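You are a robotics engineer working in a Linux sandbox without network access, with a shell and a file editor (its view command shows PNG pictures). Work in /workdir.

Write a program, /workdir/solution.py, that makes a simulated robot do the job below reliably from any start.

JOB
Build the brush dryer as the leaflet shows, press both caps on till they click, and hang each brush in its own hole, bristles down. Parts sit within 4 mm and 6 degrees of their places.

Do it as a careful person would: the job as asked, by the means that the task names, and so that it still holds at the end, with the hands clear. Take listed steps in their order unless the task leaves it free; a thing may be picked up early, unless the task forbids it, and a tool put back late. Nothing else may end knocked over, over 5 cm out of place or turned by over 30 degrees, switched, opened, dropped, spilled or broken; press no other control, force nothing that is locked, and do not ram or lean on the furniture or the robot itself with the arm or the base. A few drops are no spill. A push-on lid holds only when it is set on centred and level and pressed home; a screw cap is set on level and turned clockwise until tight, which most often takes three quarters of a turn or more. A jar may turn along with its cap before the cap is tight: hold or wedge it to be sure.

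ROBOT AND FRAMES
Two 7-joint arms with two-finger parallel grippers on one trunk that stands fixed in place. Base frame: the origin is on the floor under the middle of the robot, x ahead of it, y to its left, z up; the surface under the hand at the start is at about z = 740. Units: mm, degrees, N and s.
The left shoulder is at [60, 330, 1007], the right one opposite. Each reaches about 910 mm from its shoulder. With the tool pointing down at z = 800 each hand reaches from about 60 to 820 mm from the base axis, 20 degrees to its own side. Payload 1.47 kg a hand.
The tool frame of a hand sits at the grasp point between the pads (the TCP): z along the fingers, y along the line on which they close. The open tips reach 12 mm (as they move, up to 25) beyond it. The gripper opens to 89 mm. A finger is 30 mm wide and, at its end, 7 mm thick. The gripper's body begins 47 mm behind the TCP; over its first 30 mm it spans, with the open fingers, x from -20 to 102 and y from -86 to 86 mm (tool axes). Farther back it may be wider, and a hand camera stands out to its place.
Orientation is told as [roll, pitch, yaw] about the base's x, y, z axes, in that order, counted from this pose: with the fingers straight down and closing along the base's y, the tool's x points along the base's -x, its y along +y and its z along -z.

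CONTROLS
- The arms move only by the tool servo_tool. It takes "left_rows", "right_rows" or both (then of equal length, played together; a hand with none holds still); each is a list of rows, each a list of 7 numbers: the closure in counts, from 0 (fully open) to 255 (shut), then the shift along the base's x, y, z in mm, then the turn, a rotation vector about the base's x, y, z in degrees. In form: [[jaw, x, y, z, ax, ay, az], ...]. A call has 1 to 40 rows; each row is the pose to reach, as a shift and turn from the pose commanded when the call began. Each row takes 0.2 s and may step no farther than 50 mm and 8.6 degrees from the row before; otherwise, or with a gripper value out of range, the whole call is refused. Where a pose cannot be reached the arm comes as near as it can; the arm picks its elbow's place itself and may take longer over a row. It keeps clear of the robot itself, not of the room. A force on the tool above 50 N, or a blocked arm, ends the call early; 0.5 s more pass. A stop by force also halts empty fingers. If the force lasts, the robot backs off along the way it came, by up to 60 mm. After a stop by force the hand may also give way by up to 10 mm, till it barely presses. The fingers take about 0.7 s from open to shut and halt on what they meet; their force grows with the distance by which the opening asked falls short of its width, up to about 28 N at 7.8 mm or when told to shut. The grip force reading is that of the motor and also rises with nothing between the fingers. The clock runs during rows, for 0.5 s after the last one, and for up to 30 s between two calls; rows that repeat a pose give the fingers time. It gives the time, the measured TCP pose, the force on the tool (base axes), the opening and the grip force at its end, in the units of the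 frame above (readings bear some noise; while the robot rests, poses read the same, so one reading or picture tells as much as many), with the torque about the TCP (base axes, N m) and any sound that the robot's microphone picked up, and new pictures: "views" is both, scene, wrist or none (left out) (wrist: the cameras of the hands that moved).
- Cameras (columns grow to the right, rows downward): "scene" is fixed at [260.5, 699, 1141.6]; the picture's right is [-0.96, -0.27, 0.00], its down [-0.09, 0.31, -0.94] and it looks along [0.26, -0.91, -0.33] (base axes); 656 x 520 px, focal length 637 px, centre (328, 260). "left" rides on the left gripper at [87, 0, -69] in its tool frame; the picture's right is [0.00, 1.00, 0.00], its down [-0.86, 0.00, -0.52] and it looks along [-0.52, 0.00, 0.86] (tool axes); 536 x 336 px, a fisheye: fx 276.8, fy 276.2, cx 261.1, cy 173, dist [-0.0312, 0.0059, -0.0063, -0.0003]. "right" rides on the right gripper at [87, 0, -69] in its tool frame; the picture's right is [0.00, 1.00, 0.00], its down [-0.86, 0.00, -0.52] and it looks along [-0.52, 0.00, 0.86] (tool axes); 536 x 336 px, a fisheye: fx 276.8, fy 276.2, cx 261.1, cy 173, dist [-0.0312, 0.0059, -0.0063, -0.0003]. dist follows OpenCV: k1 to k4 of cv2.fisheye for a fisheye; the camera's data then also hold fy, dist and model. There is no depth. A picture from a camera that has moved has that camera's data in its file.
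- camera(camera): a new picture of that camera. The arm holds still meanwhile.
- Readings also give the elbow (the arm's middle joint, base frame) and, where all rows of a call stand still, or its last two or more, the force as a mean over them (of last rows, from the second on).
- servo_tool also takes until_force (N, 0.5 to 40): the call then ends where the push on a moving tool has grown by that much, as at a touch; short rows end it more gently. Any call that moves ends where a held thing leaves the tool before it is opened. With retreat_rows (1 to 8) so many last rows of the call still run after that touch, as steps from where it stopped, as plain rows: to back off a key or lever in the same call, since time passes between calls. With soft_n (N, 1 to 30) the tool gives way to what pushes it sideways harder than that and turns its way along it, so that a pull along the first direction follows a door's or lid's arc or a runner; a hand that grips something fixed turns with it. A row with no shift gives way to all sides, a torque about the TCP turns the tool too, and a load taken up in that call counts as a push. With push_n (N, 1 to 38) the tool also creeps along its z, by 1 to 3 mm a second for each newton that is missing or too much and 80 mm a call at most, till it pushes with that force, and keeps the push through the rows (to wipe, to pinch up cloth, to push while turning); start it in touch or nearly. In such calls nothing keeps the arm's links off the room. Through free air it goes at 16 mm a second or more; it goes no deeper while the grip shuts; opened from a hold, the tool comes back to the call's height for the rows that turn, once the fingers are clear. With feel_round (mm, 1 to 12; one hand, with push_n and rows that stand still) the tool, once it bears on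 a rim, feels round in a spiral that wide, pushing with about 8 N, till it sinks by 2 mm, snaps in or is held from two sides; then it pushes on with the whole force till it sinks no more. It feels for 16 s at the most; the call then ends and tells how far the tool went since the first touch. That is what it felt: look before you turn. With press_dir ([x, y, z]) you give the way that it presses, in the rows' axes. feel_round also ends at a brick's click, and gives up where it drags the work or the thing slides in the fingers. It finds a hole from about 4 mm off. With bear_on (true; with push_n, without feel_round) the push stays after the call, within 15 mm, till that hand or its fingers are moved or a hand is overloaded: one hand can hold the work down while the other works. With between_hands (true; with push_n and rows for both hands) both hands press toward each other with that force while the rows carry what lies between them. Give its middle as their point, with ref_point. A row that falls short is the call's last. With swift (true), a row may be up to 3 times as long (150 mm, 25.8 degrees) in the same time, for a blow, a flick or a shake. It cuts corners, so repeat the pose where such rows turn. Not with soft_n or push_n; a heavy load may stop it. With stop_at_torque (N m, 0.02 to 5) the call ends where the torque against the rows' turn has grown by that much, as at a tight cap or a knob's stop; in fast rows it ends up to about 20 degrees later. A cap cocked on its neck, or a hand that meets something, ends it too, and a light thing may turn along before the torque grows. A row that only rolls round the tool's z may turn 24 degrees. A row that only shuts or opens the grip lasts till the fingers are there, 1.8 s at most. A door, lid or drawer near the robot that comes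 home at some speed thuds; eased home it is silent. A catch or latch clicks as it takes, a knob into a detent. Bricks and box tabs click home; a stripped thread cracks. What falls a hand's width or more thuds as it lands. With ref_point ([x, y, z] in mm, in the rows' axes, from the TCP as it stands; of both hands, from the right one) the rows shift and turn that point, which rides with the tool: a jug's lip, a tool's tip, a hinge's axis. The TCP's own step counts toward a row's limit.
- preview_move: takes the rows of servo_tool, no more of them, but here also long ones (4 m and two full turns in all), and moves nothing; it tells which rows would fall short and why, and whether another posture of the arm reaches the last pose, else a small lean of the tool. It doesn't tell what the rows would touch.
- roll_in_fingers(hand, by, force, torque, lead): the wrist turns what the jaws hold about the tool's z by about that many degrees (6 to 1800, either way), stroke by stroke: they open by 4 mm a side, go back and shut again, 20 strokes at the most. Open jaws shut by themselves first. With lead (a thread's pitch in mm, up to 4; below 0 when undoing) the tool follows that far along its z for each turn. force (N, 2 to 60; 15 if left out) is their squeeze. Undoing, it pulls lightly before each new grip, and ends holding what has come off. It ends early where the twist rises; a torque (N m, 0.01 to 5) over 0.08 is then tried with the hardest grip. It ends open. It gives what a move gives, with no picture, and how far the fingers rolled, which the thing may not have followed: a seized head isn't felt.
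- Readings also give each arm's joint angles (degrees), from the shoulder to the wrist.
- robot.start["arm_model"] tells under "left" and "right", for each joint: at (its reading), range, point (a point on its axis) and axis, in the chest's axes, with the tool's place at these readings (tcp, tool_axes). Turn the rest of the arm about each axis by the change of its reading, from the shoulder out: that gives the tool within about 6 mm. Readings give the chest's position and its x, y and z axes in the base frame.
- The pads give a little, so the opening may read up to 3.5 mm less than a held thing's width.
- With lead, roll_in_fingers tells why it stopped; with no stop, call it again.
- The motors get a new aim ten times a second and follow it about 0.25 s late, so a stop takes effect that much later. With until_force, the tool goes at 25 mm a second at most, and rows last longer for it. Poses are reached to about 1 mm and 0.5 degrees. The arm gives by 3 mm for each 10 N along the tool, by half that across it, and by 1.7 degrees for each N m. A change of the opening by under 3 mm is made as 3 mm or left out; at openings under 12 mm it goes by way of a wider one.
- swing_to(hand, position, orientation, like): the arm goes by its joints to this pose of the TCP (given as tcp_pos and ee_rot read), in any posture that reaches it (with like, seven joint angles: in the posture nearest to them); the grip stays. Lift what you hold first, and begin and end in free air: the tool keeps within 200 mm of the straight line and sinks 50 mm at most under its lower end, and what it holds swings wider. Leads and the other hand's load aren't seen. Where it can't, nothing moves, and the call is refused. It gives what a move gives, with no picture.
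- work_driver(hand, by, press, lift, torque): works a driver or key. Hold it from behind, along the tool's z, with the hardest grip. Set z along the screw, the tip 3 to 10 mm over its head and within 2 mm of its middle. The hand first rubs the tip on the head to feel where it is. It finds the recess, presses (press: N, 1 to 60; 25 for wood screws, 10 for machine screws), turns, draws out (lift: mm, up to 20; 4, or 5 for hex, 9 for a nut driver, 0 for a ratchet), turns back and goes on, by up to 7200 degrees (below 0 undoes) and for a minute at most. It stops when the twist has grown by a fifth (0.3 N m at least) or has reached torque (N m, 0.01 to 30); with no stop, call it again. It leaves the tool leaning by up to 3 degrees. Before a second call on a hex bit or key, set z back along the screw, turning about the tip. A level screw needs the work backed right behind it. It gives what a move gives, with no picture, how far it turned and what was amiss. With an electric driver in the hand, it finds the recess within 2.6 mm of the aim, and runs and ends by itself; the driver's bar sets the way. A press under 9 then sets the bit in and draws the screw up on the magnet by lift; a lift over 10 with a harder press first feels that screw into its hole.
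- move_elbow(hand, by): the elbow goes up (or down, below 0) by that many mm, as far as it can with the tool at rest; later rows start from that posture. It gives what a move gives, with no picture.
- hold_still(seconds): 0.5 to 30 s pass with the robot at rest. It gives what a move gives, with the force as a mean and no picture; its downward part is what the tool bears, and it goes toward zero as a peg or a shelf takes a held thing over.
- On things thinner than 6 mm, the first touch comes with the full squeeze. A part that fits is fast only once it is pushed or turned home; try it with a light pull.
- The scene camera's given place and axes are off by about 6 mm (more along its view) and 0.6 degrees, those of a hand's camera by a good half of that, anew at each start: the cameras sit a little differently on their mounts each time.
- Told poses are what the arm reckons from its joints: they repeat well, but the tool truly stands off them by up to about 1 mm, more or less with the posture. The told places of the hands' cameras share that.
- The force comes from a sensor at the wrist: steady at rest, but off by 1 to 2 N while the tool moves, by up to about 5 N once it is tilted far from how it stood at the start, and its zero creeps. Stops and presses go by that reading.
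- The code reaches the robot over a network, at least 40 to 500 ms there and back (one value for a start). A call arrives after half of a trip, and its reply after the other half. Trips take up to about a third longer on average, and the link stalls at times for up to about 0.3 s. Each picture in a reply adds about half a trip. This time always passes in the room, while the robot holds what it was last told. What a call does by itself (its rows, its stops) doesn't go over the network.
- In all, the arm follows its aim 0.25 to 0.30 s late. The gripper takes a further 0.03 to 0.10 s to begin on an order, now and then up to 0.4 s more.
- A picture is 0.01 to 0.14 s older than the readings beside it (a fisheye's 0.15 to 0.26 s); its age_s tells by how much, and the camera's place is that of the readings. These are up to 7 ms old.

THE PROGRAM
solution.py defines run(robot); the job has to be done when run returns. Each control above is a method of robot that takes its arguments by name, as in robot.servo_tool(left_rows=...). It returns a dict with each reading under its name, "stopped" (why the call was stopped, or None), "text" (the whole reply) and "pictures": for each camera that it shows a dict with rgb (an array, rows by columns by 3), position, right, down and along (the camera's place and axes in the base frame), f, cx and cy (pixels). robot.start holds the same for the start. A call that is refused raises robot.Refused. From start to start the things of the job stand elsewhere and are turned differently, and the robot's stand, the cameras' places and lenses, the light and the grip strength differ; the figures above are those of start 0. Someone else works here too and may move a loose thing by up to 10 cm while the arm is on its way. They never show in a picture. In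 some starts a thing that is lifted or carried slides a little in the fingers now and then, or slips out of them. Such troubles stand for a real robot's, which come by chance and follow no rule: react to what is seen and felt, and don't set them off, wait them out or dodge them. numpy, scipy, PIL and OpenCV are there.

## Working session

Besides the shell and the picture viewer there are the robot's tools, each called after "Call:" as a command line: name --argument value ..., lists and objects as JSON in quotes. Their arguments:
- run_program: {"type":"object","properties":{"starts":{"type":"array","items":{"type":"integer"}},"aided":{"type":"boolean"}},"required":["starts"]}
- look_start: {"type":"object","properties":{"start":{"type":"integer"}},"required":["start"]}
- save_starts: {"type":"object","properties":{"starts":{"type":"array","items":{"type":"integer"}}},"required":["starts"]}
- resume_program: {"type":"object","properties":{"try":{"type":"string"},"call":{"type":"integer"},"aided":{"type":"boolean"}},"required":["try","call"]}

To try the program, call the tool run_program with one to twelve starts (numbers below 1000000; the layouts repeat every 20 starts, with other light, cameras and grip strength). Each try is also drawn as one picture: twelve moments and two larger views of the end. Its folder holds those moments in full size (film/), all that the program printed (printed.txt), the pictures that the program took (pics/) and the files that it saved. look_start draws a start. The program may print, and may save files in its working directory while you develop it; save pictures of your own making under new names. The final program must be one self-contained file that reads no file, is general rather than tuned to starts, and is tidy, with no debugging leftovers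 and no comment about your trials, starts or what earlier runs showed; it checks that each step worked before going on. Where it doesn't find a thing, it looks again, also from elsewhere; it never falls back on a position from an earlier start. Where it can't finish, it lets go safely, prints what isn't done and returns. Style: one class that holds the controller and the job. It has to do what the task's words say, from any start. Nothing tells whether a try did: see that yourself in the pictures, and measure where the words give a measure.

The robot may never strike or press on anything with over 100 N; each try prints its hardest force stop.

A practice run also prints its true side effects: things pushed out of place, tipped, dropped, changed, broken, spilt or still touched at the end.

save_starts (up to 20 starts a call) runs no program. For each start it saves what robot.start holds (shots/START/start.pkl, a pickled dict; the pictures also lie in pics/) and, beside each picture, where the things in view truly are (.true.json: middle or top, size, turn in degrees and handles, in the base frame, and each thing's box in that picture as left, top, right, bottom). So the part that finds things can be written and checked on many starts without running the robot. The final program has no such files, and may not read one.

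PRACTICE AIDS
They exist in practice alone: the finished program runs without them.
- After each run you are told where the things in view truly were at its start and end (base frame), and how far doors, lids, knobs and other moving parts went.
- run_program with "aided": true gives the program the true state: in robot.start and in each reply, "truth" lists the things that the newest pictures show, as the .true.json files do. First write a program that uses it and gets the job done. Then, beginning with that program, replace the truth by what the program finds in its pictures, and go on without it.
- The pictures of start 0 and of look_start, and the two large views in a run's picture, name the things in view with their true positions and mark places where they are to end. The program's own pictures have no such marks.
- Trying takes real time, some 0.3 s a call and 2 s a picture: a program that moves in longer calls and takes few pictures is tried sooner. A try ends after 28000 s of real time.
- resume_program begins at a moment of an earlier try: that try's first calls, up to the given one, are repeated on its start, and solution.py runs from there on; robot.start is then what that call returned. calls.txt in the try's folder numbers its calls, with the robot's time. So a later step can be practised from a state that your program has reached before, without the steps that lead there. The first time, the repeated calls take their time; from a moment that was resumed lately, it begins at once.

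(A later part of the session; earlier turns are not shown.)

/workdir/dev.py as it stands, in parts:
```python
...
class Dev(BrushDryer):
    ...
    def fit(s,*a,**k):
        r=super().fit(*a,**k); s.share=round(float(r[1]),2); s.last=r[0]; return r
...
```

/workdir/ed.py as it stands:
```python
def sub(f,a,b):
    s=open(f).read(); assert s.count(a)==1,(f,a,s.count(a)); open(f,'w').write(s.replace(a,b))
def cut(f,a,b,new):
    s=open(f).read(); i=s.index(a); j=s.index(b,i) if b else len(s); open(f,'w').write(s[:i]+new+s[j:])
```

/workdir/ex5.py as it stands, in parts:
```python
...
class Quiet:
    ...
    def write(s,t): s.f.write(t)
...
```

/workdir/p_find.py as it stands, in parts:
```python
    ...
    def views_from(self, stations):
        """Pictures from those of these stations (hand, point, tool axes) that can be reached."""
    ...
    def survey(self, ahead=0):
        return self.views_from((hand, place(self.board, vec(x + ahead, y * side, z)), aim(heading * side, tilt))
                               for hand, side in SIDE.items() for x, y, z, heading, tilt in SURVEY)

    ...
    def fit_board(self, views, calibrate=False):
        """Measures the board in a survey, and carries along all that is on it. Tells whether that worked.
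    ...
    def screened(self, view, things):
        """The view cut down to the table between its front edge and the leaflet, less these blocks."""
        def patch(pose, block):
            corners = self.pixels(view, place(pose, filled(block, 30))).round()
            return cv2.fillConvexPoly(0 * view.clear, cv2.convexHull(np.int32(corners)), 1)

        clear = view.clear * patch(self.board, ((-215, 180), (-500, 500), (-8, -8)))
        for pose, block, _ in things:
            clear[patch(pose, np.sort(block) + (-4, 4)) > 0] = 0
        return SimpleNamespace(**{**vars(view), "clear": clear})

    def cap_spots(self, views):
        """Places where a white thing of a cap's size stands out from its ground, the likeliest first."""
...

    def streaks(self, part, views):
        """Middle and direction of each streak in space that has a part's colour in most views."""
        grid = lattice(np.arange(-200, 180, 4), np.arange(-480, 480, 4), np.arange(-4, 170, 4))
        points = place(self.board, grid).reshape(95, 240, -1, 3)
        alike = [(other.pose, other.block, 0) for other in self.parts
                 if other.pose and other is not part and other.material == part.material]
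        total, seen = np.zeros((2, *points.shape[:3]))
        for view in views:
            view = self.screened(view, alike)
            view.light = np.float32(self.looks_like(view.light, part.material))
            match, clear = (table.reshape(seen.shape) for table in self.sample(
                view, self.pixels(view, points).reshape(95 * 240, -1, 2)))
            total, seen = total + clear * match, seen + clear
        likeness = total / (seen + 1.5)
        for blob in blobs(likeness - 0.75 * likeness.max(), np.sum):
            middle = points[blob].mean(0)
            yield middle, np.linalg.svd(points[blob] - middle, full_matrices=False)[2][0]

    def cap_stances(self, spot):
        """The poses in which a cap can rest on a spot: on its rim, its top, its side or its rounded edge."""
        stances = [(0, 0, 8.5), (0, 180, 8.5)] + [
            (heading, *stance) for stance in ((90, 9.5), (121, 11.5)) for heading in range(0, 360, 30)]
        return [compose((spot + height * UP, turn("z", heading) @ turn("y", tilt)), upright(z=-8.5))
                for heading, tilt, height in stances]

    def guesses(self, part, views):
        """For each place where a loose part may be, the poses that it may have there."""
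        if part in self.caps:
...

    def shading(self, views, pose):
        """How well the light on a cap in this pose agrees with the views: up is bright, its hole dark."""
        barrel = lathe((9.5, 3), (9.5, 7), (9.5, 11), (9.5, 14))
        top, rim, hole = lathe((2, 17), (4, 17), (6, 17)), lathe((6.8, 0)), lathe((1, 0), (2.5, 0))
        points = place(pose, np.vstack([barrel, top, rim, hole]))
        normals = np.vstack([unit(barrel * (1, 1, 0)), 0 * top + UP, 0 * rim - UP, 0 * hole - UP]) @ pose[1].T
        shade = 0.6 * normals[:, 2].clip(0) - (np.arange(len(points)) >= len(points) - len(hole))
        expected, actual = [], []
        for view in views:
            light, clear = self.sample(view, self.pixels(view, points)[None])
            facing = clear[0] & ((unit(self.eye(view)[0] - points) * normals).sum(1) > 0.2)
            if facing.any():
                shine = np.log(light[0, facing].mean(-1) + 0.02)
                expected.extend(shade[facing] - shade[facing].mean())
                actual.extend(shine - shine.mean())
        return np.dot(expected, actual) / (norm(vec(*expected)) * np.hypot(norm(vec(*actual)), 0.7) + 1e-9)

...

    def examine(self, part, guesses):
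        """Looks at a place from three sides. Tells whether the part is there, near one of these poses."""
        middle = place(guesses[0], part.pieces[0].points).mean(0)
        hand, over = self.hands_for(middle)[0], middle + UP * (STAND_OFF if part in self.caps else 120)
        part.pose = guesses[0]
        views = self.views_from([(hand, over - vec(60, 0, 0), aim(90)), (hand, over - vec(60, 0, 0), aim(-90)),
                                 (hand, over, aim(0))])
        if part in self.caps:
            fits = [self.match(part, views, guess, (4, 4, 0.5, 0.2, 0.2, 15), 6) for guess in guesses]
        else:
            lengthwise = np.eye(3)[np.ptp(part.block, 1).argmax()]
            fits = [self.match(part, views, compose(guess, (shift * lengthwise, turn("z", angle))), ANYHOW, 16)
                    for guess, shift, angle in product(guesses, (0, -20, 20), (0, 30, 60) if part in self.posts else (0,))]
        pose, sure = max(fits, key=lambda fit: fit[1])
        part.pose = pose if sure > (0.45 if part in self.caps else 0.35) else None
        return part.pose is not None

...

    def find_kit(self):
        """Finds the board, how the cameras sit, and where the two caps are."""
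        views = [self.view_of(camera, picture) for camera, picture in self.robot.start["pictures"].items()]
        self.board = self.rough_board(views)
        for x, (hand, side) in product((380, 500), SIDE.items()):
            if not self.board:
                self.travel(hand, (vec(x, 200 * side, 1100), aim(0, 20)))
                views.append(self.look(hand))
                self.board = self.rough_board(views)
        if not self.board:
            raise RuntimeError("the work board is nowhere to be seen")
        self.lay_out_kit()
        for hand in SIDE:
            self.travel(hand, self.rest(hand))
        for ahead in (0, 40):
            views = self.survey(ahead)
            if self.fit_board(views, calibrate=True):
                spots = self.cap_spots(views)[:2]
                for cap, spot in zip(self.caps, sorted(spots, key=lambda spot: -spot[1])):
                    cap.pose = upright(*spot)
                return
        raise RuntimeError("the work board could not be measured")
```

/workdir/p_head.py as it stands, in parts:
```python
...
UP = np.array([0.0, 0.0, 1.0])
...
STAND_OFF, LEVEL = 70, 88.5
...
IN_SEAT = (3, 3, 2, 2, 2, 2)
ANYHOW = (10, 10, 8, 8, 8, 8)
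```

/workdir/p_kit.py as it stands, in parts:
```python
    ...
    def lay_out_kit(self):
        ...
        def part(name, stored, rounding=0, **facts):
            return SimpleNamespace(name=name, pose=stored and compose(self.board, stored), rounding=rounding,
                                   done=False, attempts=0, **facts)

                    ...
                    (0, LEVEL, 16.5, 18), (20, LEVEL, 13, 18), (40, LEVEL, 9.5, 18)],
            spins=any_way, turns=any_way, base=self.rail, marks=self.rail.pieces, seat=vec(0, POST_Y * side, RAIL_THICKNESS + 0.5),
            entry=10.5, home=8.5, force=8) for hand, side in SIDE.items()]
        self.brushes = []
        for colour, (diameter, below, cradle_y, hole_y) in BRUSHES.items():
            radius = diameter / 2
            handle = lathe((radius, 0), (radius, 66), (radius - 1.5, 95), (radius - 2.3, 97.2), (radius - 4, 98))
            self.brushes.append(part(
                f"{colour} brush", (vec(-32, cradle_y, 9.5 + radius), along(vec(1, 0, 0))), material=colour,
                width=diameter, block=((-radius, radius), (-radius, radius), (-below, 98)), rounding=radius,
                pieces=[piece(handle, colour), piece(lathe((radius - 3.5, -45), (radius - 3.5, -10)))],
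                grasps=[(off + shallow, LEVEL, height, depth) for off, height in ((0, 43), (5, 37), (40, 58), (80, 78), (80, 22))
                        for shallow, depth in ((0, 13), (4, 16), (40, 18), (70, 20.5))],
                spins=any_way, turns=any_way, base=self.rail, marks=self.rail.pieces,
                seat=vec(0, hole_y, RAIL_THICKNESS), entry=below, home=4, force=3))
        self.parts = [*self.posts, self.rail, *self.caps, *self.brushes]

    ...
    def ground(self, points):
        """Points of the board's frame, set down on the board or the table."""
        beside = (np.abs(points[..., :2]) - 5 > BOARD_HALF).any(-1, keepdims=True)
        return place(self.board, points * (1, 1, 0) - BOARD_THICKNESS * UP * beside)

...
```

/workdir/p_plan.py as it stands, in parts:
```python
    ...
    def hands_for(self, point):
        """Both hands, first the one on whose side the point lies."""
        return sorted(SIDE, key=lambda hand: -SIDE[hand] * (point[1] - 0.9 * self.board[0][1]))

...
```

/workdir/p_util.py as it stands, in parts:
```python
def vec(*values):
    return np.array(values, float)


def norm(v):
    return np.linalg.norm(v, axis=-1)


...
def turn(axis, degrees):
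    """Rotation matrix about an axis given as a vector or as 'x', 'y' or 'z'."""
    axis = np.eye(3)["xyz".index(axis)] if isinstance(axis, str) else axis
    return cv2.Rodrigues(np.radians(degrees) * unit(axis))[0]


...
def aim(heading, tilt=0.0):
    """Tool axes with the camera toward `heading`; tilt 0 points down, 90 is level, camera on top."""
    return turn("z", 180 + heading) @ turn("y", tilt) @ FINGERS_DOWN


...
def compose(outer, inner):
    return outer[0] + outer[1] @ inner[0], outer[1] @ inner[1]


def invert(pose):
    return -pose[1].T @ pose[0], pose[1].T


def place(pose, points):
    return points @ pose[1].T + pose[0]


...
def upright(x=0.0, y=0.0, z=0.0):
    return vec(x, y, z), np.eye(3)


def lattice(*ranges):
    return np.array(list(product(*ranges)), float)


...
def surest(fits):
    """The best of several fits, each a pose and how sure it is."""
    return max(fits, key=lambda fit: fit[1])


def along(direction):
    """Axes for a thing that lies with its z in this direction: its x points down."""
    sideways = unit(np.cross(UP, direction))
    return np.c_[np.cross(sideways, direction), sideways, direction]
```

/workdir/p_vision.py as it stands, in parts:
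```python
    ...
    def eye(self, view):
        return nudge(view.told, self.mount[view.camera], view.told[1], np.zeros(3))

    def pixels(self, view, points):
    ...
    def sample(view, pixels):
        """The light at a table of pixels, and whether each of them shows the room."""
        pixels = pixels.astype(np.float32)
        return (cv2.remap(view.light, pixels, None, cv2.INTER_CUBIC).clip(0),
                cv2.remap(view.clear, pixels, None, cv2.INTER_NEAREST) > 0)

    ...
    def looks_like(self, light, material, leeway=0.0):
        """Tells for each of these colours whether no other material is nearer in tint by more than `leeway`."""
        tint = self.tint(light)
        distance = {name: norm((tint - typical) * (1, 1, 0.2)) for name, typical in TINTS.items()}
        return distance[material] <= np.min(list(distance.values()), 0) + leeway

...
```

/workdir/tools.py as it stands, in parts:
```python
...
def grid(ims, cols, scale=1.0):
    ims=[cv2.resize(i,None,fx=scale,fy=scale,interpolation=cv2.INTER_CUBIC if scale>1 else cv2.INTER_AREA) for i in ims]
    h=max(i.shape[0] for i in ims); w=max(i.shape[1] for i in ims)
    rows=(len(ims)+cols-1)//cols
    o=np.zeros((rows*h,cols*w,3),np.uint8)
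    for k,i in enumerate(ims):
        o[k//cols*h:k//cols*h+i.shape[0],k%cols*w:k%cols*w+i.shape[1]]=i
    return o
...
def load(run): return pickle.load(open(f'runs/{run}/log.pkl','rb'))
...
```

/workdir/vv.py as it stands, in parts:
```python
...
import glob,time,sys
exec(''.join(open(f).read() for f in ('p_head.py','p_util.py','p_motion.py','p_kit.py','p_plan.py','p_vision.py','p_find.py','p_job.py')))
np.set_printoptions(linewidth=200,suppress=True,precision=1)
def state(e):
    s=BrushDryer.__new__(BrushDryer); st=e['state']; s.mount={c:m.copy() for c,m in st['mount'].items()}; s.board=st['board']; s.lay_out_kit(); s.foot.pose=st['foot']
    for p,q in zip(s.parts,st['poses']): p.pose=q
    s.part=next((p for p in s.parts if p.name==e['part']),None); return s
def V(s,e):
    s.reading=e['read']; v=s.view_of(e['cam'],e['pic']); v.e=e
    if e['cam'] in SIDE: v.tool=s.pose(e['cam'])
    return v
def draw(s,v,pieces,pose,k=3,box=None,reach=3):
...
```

```bash
cd /workdir && python3 - <<'E'
from ed import *
cut('p_find.py','    def streaks(self, part, views):','    def cap_stances','''    def streaks(self, part, views):
        """Middle and direction of the three streaks in space that best have a part's length and colour."""
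        points = place(self.board, lattice(np.arange(-200, 180, 4), np.arange(-480, 480, 4), np.arange(-4, 170, 4)))
        others = [other for other in self.parts if other.pose and other is not part]
        total, seen = np.zeros((2, len(points)))
        for view in views:
            coloured = self.looks_like(view.light, part.material)
            free = self.screened(view, [(other.pose, other.block) for other in others]).clear
            view = self.screened(view, [(other.pose, other.block) for other in others if other.material == part.material])
            view.light, view.clear = np.float32(coloured), view.clear * (free | coloured)
            match, clear = map(np.ravel, self.sample(view, self.pixels(view, points).reshape(95 * 240, -1, 2)))
            total, seen = total + clear * match, seen + clear
        likeness = total / (seen + 1.5)
        ways = np.array([aim(heading, tilt)[:, 2] for tilt in (0, 15, 30, 45, 60, 72, 82, 90)
                         for heading in np.linspace(0, 360, 1 + tilt // 2, endpoint=False)])
        spans = ways[:, None] * np.linspace(-0.5, 0.5, 11)[:, None] * np.ptp(part.pieces[0].points, 0).max()
        for _ in range(3):
            seeds = np.argsort(likeness)[-2000:]
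            cells = np.c_[np.unravel_index(seeds, (95, 240, 44))][:, None, None] + np.float32(spans / 4)
            merit = ndimage.map_coordinates(likeness.reshape(95, 240, 44), cells.T, order=1).mean(0)
            way, seed = np.unravel_index(merit.argmax(), merit.shape)
            middle = points[seeds[seed]]
            yield middle, self.board[1] @ ways[way]
            for point in place((middle, self.board[1]), spans[way]):
                likeness[norm(points - point) < part.width] = 0

''')
sub('p_find.py','''        for pose, block, _ in things:''','''        for pose, block, *_ in things:''')
E
cat > y7.py <<'E'
from vv import *
D=pickle.load(open('v/lost.pkl','rb')); k=int(sys.argv[1]); only=[int(a) for a in sys.argv[2:]]
for i,o in enumerate(D):
    if (i%2!=k if not only else i not in only): continue
    s=state(o['G'][-1]); p=s.part; p.pose=None; vs=[V(s,e) for e in o['G']]; t=o['t']; c=vec(*t['centre']); t0=time.time(); out=[]
    pts=p.pieces[0].points; mid=(pts.min(0)+pts.max(0))/2; off=norm(mid-np.mean(p.block,1))
    for m,w in s.streaks(p,vs):
        d=c-m; a=d@w; out.append(f'{norm(d-a*w):.0f}/{abs(a)-off:.0f}/{abs(np.degrees(np.arccos(abs(w[2]))) - (90 if p is s.rail else min(t["tilt"],180-t["tilt"]))):.0f}')
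    print(i,p.name,out,f'{time.time()-t0:.0f}s',flush=True)
E
(python3 y7.py 0 > v/o0.txt &  python3 y7.py 1 > v/o1.txt; wait); cat v/o0.txt v/o1.txt | sort -n | tr -d "'"
```

```text
0 rail [3/0/0, 27/12/0, 60/1/0] 7s
1 right post [4/-8/0, 67/31/90, 109/118/45] 7s
2 left post [3/-8/0, 294/30/90, 225/257/45] 6s
3 right post [6/-8/0, 60/26/90, 125/100/45] 6s
4 left post [2/-2/15, 254/103/90, 253/103/90] 7s
5 right post [4/-9/4, 66/8/86, 80/8/86] 5s
6 rail [5/0/0, 31/12/0, 60/28/0] 6s
7 rail [6/1/0, 31/24/0, 64/1/0] 4s
8 right post [6/2/0, 94/107/90, 93/69/45] 5s
9 left post [2/-0/15, 293/27/90, 292/31/90] 4s
10 rail [27/37/18, 100/6/0, 12/41/18] 5s
11 left post [2/-6/5, 267/105/80, 251/109/80] 4s
12 left post [3/-5/4, 290/4/86, 289/4/86] 6s
13 right post [6/-1/6, 60/88/24, 12/9/6] 4s
14 left post [3/-5/0, 293/30/90, 226/257/45] 5s
15 left post [256/75/10, 5/4/20, 213/181/35] 4s
16 rail [28/37/18, 60/10/18, 17/60/30] 5s
17 black brush [14/3/51, 58/-3/9, 17/-19/9] 4s
18 red brush [7/3/1, 58/28/68, 15/8/7] 7s
19 purple brush [4/-2/0, 14/-6/0, 23/-2/0] 5s
20 yellow brush [3/4/0, 16/-4/0, 13/-0/0] 6s
21 black brush [187/3/90, 5/-29/15, 141/7/90] 5s
22 red brush [4/-6/1, 21/2/1, 18/6/1] 5s
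23 yellow brush [3/1/0, 16/5/0, 13/5/0] 4s
24 pink brush [6/-35/15, 42/7/0, 31/15/0] 6s
25 black brush [6/2/10, 48/-3/67, 79/0/8] 8s
26 teal brush [3/-5/2, 44/-18/17, 66/2/17] 4s
27 red brush [11/-3/5, 12/-7/5, 23/50/72] 4s
28 purple brush [7/-1/4, 12/-8/4, 62/54/71] 4s
29 yellow brush [4/0/0, 10/-4/0, 19/0/0] 4s
30 pink brush [6/-34/15, 45/23/0, 29/7/0] 5s
31 purple brush [4/3/8, 21/-12/8, 65/-2/45] 5s
32 teal brush [5/3/8, 29/30/60, 68/-5/60] 4s
33 red brush [6/5/8, 26/3/8, 46/5/8] 5s
34 pink brush [14/3/14, 407/21/4, 18/75/56] 5s
35 black brush [5/-26/15, 181/3/90, 34/88/45] 5s
36 teal brush [3/-24/15, 17/52/60, 33/39/0] 5s
37 red brush [5/0/7, 35/-17/17, 10/27/74] 5s
38 pink brush [12/1/6, 14/73/48, 398/30/12] 6s
39 pink brush [16/-2/11, 44/-1/11, 70/-26/11] 6s
40 teal brush [3/0/9, 21/4/9, 18/0/9] 4s
41 red brush [5/-4/1, 19/-6/1, 28/52/53] 6s
42 purple brush [3/5/8, 20/-10/8, 39/-24/8] 5s
43 pink brush [16/-0/18, 46/-16/18, 13/2/8] 4s
44 teal brush [6/-1/4, 18/-10/4, 71/52/56] 4s
45 red brush [9/-5/0, 9/-1/0, 29/7/0] 4s
46 purple brush [8/-1/8, 12/9/8, 30/24/8] 7s
47 black brush [5/2/1, 248/26/7, 29/-3/1] 7s
48 teal brush [12/-5/12, 10/9/12, 79/23/39] 5s
49 red brush [3/4/0, 26/0/0, 20/4/0] 6s
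50 purple brush [4/5/6, 18/-7/6, 15/12/6] 6s
51 black brush [7/-6/12, 28/6/6, 30/-12/12] 4s
52 teal brush [8/1/8, 40/-25/18, 13/-25/0] 4s
53 red brush [4/2/6, 13/29/58, 64/14/58] 4s
54 purple brush [11/1/14, 29/-9/14, 16/12/4] 4s
55 yellow brush [1/3/8, 16/-5/0, 17/-4/0] 7s
56 black brush [7/-5/14, 28/11/4, 31/-9/4] 4s
57 red brush [4/-4/0, 23/-4/0, 41/4/0] 5s
```

```bash
cd /workdir && python3 - <<'E'
from ed import *
cut('p_find.py','    def cap_stances(self, spot):','    def shading','''    def variants(self, part, pose):
        """The poses in which a part may be if it is roughly in this one."""
        middle = part.pieces[0].points.mean(0) if part is self.rail else UP * part.pieces[0].points[:, 2].max() / 2
        if part in self.caps:  # on its rim, its top, its side or its rounded edge
            spot = self.ground(place(invert(self.board), place(pose, middle)))
            stances = [(0, 0, 8.5), (0, 180, 8.5)] + [
                (heading, *stance) for stance in ((90, 9.5), (121, 11.5)) for heading in range(0, 360, 30)]
            poses = [(spot + aside + height * UP, turn("z", heading) @ turn("y", tilt))
                     for aside in lattice((0, -5, 5), (0, -5, 5), (0,)) for heading, tilt, height in stances]
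        else:  # farther along, end for end, or rolled
            lengthwise, across = np.eye(3)[[1, 2] if part is self.rail else [2, 0]]
            poses = [compose(pose, (middle + shift * lengthwise, turn(across, flip) @ turn(lengthwise, roll)))
                     for shift, flip, roll in product((0, -20, 20), (0, 180), (0, 30, 60) if part in self.posts else (0,))]
        return [pose] + [compose(centred, upright(*-middle)) for centred in poses]

    def locate(self, part, views, guess):
        """Fits a part in all the ways in which it may lie near a guess. Gives the best pose and how sure it is."""
        slack, reach = ((4, 4, 0.5, 0.2, 0.2, 15), 6) if part in self.caps else (ANYHOW, 14)
        return surest(self.match(part, views, pose, slack, reach) for pose in self.variants(part, guess))

    def guesses(self, part, views):
        """The poses in which these views suggest that a lost part is, the likeliest first."""
        seat, sure = self.match(part, views, self.seat(part), IN_SEAT)
        if part in self.caps:
            return [seat] * int(sure > 0.3) + [upright(*spot) for spot in self.cap_spots(views)]
        fits = [(seat, sure)]
        for spot, way in self.streaks(part, views):
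            axes = along(way) @ turn("x", 90) @ turn("y", -90) if part is self.rail else along(way)
            fits.append(self.locate(part, views, (spot - axes @ part.middle, axes)))
        return [pose for pose, sure in sorted(fits, key=lambda fit: -fit[1])[:3]]

''')
sub('p_find.py','''        middle = part.pieces[0].points.mean(0) if part is self.rail else UP * part.pieces[0].points[:, 2].max() / 2
''','')
s=open('p_find.py').read()
s=s.replace('place(invert(self.board), place(pose, middle))','place(invert(self.board), place(pose, part.middle))').replace('(middle + shift * lengthwise','(part.middle + shift * lengthwise').replace('upright(*-middle)) for centred','upright(*-part.middle)) for centred')
open('p_find.py','w').write(s)
sub('p_kit.py','''            return SimpleNamespace(name=name, pose=stored and compose(self.board, stored), rounding=rounding,
                                   done=False, attempts=0, **facts)''','''            body = facts["pieces"][0].points
            return SimpleNamespace(name=name, pose=stored and compose(self.board, stored), rounding=rounding,
                                   middle=(body.min(0) + body.max(0)) / 2, done=False, attempts=0, **facts)''')
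cut('p_find.py','    def examine(self, part, guesses):','    def find_kit','''    def examine(self, part, guess):
        """Looks at a place from three sides. Tells whether the part is there, somewhere near this pose."""
        middle = place(guess, part.middle)
        hand, over = self.hands_for(middle)[0], middle + UP * (STAND_OFF if part in self.caps else 120)
        part.pose = guess
        views = self.views_from([(hand, over - vec(60, 0, 0), aim(90)), (hand, over - vec(60, 0, 0), aim(-90)),
                                 (hand, over, aim(0))])
        pose, sure = self.locate(part, views, guess)
        if sure < 0.7:
            pose, sure = self.locate(part, views, pose)
        part.pose = pose if sure > 0.5 else None
        return part.pose is not None

    def find(self, part):
        """Finds how a part lies: where it was last seen, in its seat, or anywhere. Tells whether that worked."""
        if part.pose and self.examine(part, part.pose):
            return True
        for ahead in (0, 80, -50):
            views = self.survey(ahead)
            self.fit_board(views)
            if any(self.examine(part, guess) for guess in self.guesses(part, views)):
                return True
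        return False

''')
E
cat > y8.py <<'E'
from vv import *
D=pickle.load(open('v/lost.pkl','rb')); k=int(sys.argv[1]); only=[int(a) for a in sys.argv[2:]]
for i,o in enumerate(D):
    if (i%2!=k if not only else i not in only): continue
    s=state(o['G'][-1]); p=s.part; p.pose=None; vs=[V(s,e) for e in o['G']]; t=o['t']; c=vec(*t['centre']); t0=time.time(); out=[]
    err=lambda q:norm(place(q,np.mean(p.block,1))-c)
    loc=s.locate; S={}
    def l2(*a): r=loc(*a); S[id(r[0])]=r[1]; return r
    s.locate=l2; G=s.guesses(p,vs); seat=s.match(p,vs,s.seat(p),IN_SEAT)[1]
    xv=[V(s,e) for e in o['X']]; q,su=loc(p,xv,G[0])
    print(i,p.name,f'seat {seat:.2f}',[f'{S.get(id(g),-1):.2f}/{err(g):.0f}' for g in G],f'close {su:.2f}/{err(q):.1f}',f'{time.time()-t0:.0f}s',flush=True)
E
(python3 y8.py 0 > v/o0.txt &  python3 y8.py 1 > v/o1.txt; wait); cat v/o0.txt v/o1.txt | sort -n | tr -d "'"
```

```text
0 rail seat 0.05 [0.96/0, 0.96/0, 0.63/6] close 0.95/0.2 22s
1 right post seat 0.81 [-1.00/1, 0.44/188, 0.30/91] close 0.89/0.7 16s
2 left post seat 0.88 [-1.00/1, 0.40/385, 0.33/293] close 0.90/0.8 16s
3 right post seat 0.83 [-1.00/1, 0.43/182, 0.33/78] close 0.86/0.6 16s
4 left post seat 0.11 [0.80/1, 0.31/281, 0.31/272] close 0.82/0.8 17s
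5 right post seat 0.12 [0.33/78, 0.30/78, 0.22/10] close 0.31/79.6 20s
6 rail seat 0.05 [0.95/1, 0.94/1, 0.92/1] close 0.99/0.2 23s
7 rail seat 0.03 [0.96/0, 0.96/0, 0.29/24] close 0.99/0.4 20s
8 right post seat 0.14 [0.42/137, 0.35/152, -1.00/160] close 0.43/130.2 18s
9 left post seat 0.85 [-1.00/1, 0.67/2, 0.43/289] close 0.85/0.8 18s
10 rail seat 0.89 [-1.00/0, 0.63/2, 0.59/34] close 0.89/0.7 21s
11 left post seat 0.15 [0.80/1, 0.38/288, 0.36/284] close 0.77/1.2 20s
12 left post seat 0.17 [0.35/289, 0.31/292, -1.00/26] close 0.39/290.5 16s
13 right post seat 0.17 [0.82/1, 0.82/1, 0.36/107] close 0.91/1.0 19s
14 left post seat 0.86 [-1.00/1, 0.49/371, 0.36/288] close 0.88/0.7 16s
15 left post seat 0.11 [0.75/2, 0.37/299, 0.33/259] close 0.69/0.8 17s
16 rail seat 0.90 [-1.00/0, 0.68/2, 0.32/22] close 0.89/0.1 21s
17 black brush seat 0.24 [0.47/56, 0.41/10, 0.36/70] close 0.53/82.0 10s
18 red brush seat 0.16 [0.80/2, 0.79/1, 0.25/98] close 0.84/0.6 9s
19 purple brush seat 0.13 [0.75/1, 0.75/0, 0.74/1] close 0.84/0.8 9s
20 yellow brush seat 0.13 [0.84/2, 0.83/2, 0.83/1] close 0.92/1.2 12s
21 black brush seat 0.59 [-1.00/1, 0.45/197, 0.43/181] close 0.51/49.6 11s
22 red brush seat 0.14 [0.77/1, 0.76/1, 0.75/1] close 0.86/0.6 11s
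23 yellow brush seat 0.11 [0.83/1, 0.83/1, 0.83/1] close 0.95/0.5 13s
24 pink brush seat 0.79 [-1.00/2, 0.63/3, 0.12/71] close 0.85/1.7 8s
25 black brush seat 0.23 [0.58/76, 0.53/2, 0.39/40] close 0.60/63.2 10s
26 teal brush seat 0.12 [0.76/1, 0.27/57, 0.24/78] close 0.75/1.9 10s
27 red brush seat 0.13 [0.59/1, 0.57/0, 0.27/87] close 0.70/0.5 10s
28 purple brush seat 0.12 [0.78/1, 0.76/2, 0.25/109] close 0.78/1.9 12s
29 yellow brush seat 0.13 [0.79/1, 0.79/1, 0.79/1] close 0.93/0.6 12s
30 pink brush seat 0.74 [-1.00/0, 0.55/3, 0.11/104] close 0.88/0.7 10s
31 purple brush seat 0.12 [0.87/2, 0.86/2, 0.35/61] close 0.90/0.5 10s
32 teal brush seat 0.11 [0.60/1, 0.24/24, 0.22/74] close 0.64/0.6 9s
33 red brush seat 0.12 [0.78/1, 0.78/1, 0.75/2] close 0.87/1.1 12s
34 pink brush seat 0.18 [0.58/4, 0.35/410, 0.28/125] close 0.88/1.3 9s
35 black brush seat 0.57 [-1.00/1, 0.48/168, 0.43/122] close 0.76/1.8 12s
36 teal brush seat 0.46 [-1.00/1, 0.27/24, 0.21/31] close 0.89/67.7 11s
37 red brush seat 0.12 [0.56/1, 0.38/61, 0.26/78] close 0.67/2.0 9s
38 pink brush seat 0.16 [0.61/4, 0.31/414, 0.26/144] close 0.87/0.7 10s
39 pink brush seat 0.13 [0.52/67, 0.50/66, 0.33/80] close 0.93/1.1 9s
40 teal brush seat 0.09 [0.74/1, 0.74/1, 0.74/1] close 0.84/0.6 10s
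41 red brush seat 0.11 [0.67/1, 0.66/1, 0.23/111] close 0.80/1.2 10s
42 purple brush seat 0.12 [0.79/1, 0.78/2, 0.77/4] close 0.91/1.7 10s
43 pink brush seat 0.15 [0.78/1, 0.63/69, 0.39/5] close 0.86/0.3 10s
44 teal brush seat 0.11 [0.73/1, 0.73/1, 0.20/120] close 0.79/0.4 12s
45 red brush seat 0.11 [0.66/0, 0.65/0, 0.57/14] close 0.82/0.3 10s
46 purple brush seat 0.11 [0.88/2, 0.87/1, 0.80/3] close 0.83/1.5 10s
47 black brush seat 0.21 [0.74/1, 0.73/1, 0.47/241] close 0.78/1.1 13s
48 teal brush seat 0.12 [0.82/1, 0.82/2, 0.29/61] close 0.85/1.3 11s
49 red brush seat 0.11 [0.73/1, 0.72/1, 0.72/2] close 0.87/0.4 11s
50 purple brush seat 0.12 [0.82/2, 0.82/2, 0.82/2] close 0.92/1.8 11s
51 black brush seat 0.19 [0.70/1, 0.55/37, 0.55/11] close 0.66/3.3 10s
52 teal brush seat 0.12 [0.73/3, 0.59/65, 0.58/19] close 0.84/0.4 12s
53 red brush seat 0.12 [0.62/2, 0.31/73, 0.30/79] close 0.74/1.0 11s
54 purple brush seat 0.13 [0.84/1, 0.84/2, 0.84/2] close 0.95/0.9 12s
55 yellow brush seat 0.12 [0.83/1, 0.83/1, 0.83/1] close 0.94/0.7 11s
56 black brush seat 0.21 [0.66/2, 0.59/63, 0.52/34] close 0.64/3.1 9s
57 red brush seat 0.13 [0.66/1, 0.61/1, 0.47/8] close 0.87/1.3 12s
```

```bash
cd /workdir && python3 - <<'E'
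from ed import *
sub('p_find.py','''        ways = np.array([aim(heading, tilt)[:, 2] for tilt in (0, 15, 30, 45, 60, 72, 82, 90)
                         for heading in np.linspace(0, 360, 1 + tilt // 2, endpoint=False)])
        spans = ways[:, None] * np.linspace''','''        ways = np.array([turn("z", heading) @ turn("y", tilt) for tilt in (0, 15, 30, 45, 60, 72, 82, 90)
                         for heading in np.linspace(0, 360, 1 + tilt // 2, endpoint=False)])
        spans = ways[:, None, :, 2] * np.linspace''')
sub('p_find.py','''        for spot, way in self.streaks(part, views):
            axes = along(way) @ turn("x", 90) @ turn("y", -90) if part is self.rail else along(way)
''','''        for spot, axes in self.streaks(part, views):
            axes = axes @ turn("x", 90) @ turn("y", -90) if part is self.rail else axes
''')
sub('p_find.py','Middle and direction of the three','Middle and axes of the three')
sub('p_find.py','''(0, 30, 60) if part in self.posts else (0,))]
''','''(0, 30, 60) if part in self.posts else (0,))]
            poses = [centred for centred in poses if centred[1][2, 2] > -0.7]  # but not on its head
''')
sub('p_kit.py','along(vec(1, 0, 0))','turn("y", 90)')
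cut('p_util.py','def along(direction):',None,'')
E
cat > y9.py <<'E'
from vv import *
D=pickle.load(open('v/lost.pkl','rb')); ims=[]
for i in map(int,sys.argv[1:]):
    o=D[i]; s=state(o['G'][-1]); p=s.part; p.pose=None; vs=[V(s,e) for e in o['G']]; t=o['t']; c=vec(*t['centre']); xv=[V(s,e) for e in o['X']]
    G=s.guesses(p,vs); q,su=s.locate(p,xv,G[0]); print(i,su,place(q,np.mean(p.block,1))-c,q[1][:,2],t['yaw'],t['tilt'])
    ims+=[draw(s,v,p.pieces,q,2,(400,330)) for v in xv[:2]]
    m=xv[0]; a=draw(s,m,p.pieces,q,2,(400,330)); m.e=dict(m.e,pic=dict(rgb=np.uint8(s.looks_like(m.light,p.material)[...,None]*np.ones(3)*255))); ims+=[draw(s,xv[2],p.pieces,q,2,(400,330)),draw(s,m,p.pieces,q,2,(400,330))]
cv2.imwrite('v/a.png',grid(ims,4,1))
E
python3 y9.py 17 21 25 56
```

```text
17 0.5271565495207667 [-69.4  43.6   0.4] [ 1.   0.1 -0.1] 130.0 99
21 0.5074626865671642 [ -7.9 -17.9 -19.9] [-0.  -0.1  1. ] -120.0 0
25 0.6291208791208791 [-0.3  0.8 -0.2] [0.9 0.3 0.2] -65.0 82
56 0.6583541147132169 [-0.4 -1.9 -2.4] [ 1.  -0.   0.1] 85.0 86
```

View /workdir/v/a.png

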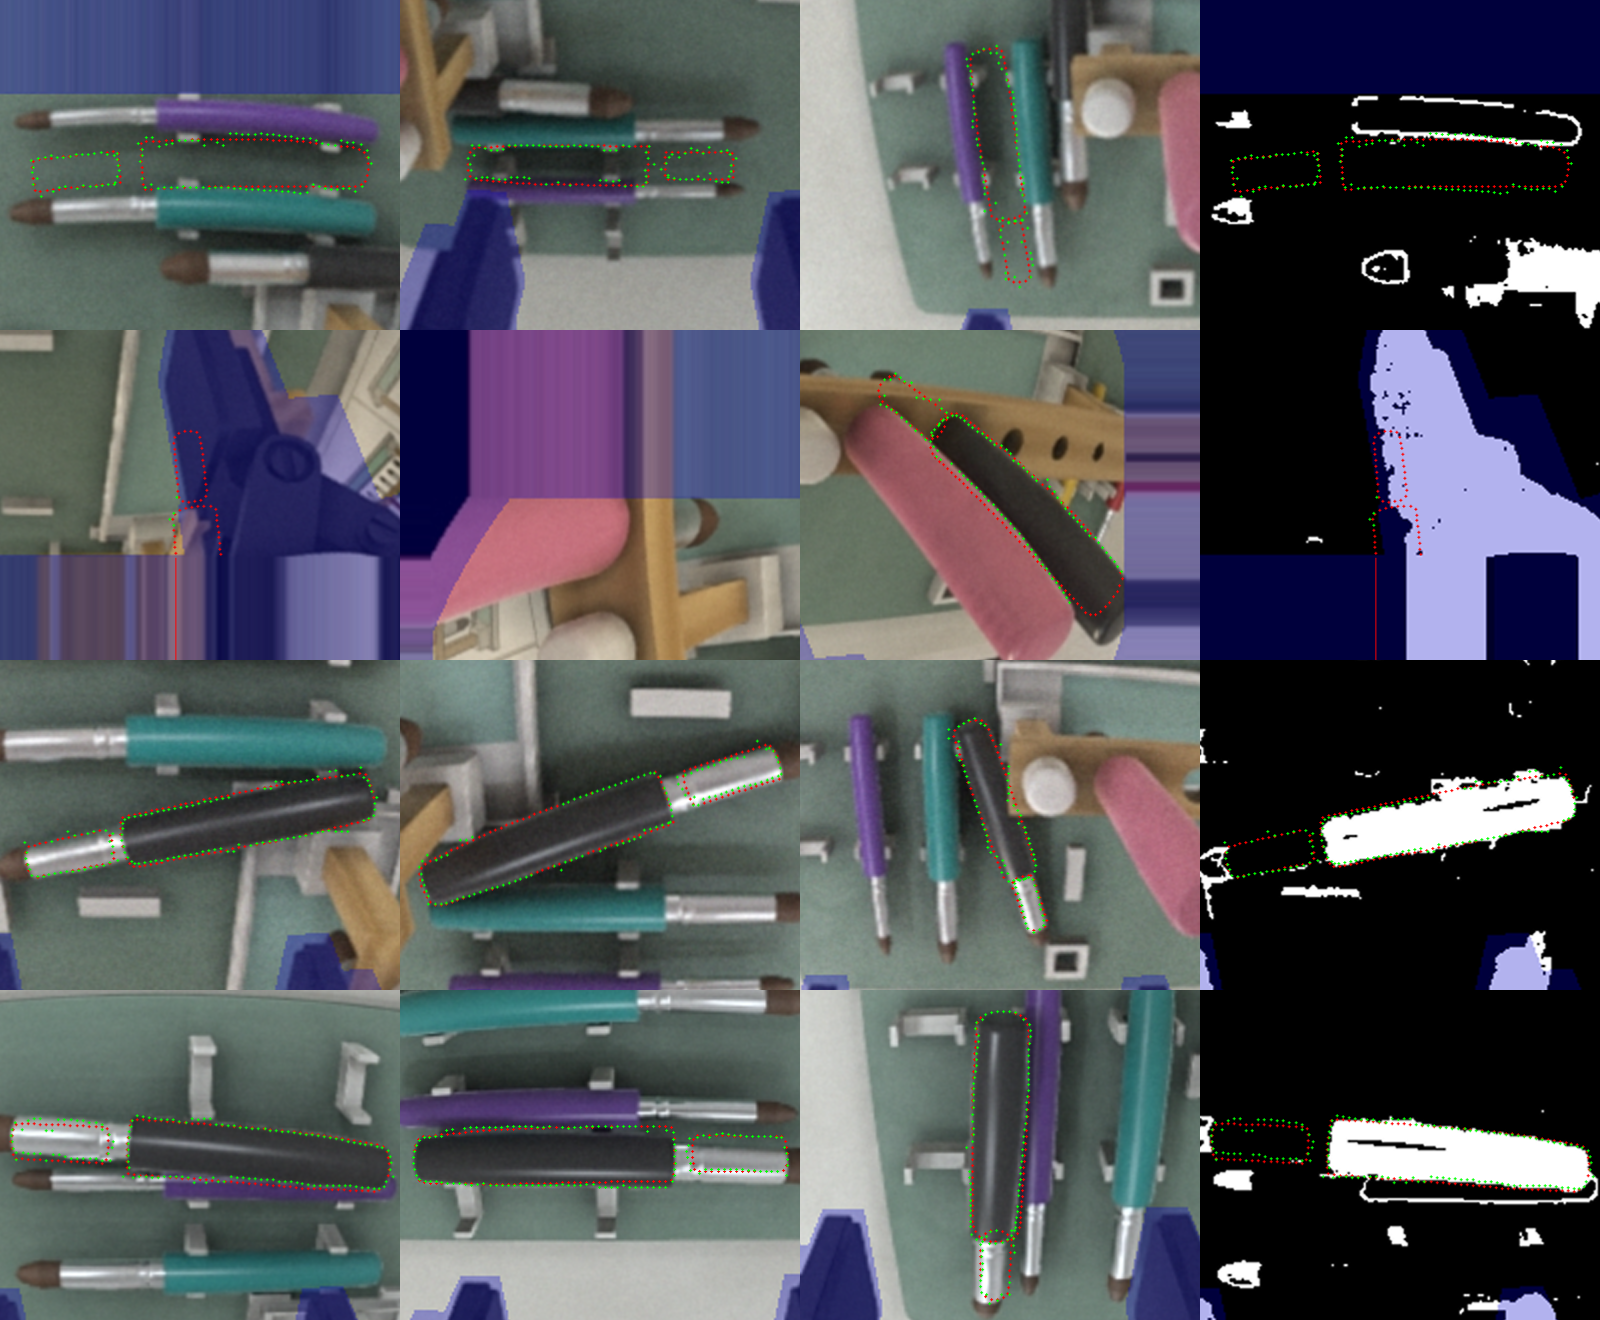

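```bash
cd /workdir && python3 - <<'E'
from ed import *
cut('p_find.py','    def locate(self, part, views, guess):','    def guesses','''    def locate(self, part, views, guess):
        """Fits a part in all the ways in which it may lie near a guess. Gives the best pose and how sure it is."""
        if part in self.caps:
            return surest(self.match(part, views, pose, (4, 4, 0.5, 0.2, 0.2, 15), 6)
                          for pose in self.variants(part, guess))
        fits = (self.match(part, views, pose, ANYHOW, 14) for pose in self.variants(part, guess))
        return surest((pose, share * min(self.colouring(part, views, pose) / 0.7, 1)) for pose, share in fits)

''')
sub('p_find.py','''    def shading(self, views, pose):''','''    def colouring(self, part, views, pose):
        """The share of a part's body, in this pose, that has the part's colour in the views."""
        points = place(pose, part.middle + np.linspace(0, 0.8, 9)[:, None, None] * (part.pieces[0].points - part.middle))
        samples = [self.sample(view, self.pixels(view, points)) for view in views]
        coloured = np.concatenate([self.looks_like(light[clear], part.material) for light, clear in samples])
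        return coloured.sum() / max(len(coloured), 1)

    def shading(self, views, pose):''')
E
(python3 y8.py 0 > v/o0.txt &  python3 y8.py 1 > v/o1.txt; wait); cat v/o0.txt v/o1.txt | sort -n | tr -d "'" | awk '{split($(NF-1),a,"/"); if (a[1]<0.75 || a[2]>3 || $2=="black") print}'
```

```text
12 left post seat 0.17 [0.84/2, -1.00/26, 0.07/289] close 0.70/2.0 15s
15 left post seat 0.11 [0.75/2, 0.37/277, 0.11/261] close 0.68/0.8 19s
17 black brush seat 0.24 [0.32/10, -1.00/136, 0.18/28] close 0.51/4.7 9s
21 black brush seat 0.59 [-1.00/1, 0.28/31, 0.11/165] close 0.51/27.9 8s
25 black brush seat 0.23 [0.59/1, 0.34/40, -1.00/146] close 0.63/0.9 12s
27 red brush seat 0.13 [0.48/60, 0.41/60, -1.00/177] close 0.70/0.5 10s
32 teal brush seat 0.11 [0.41/64, 0.14/24, -1.00/168] close 0.67/0.7 8s
35 black brush seat 0.57 [-1.00/1, 0.39/8, 0.35/180] close 0.76/1.8 9s
36 teal brush seat 0.46 [-1.00/1, 0.27/24, 0.13/80] close 0.62/1.0 8s
37 red brush seat 0.12 [0.33/1, -1.00/172, 0.11/68] close 0.66/2.0 8s
47 black brush seat 0.21 [0.74/1, 0.73/1, -1.00/174] close 0.78/1.1 11s
51 black brush seat 0.19 [0.69/1, 0.56/18, -1.00/213] close 0.67/3.3 10s
53 red brush seat 0.12 [0.38/2, 0.14/17, 0.12/69] close 0.74/1.0 8s
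56 black brush seat 0.21 [0.67/2, 0.56/17, -1.00/215] close 0.66/3.1 8s
```

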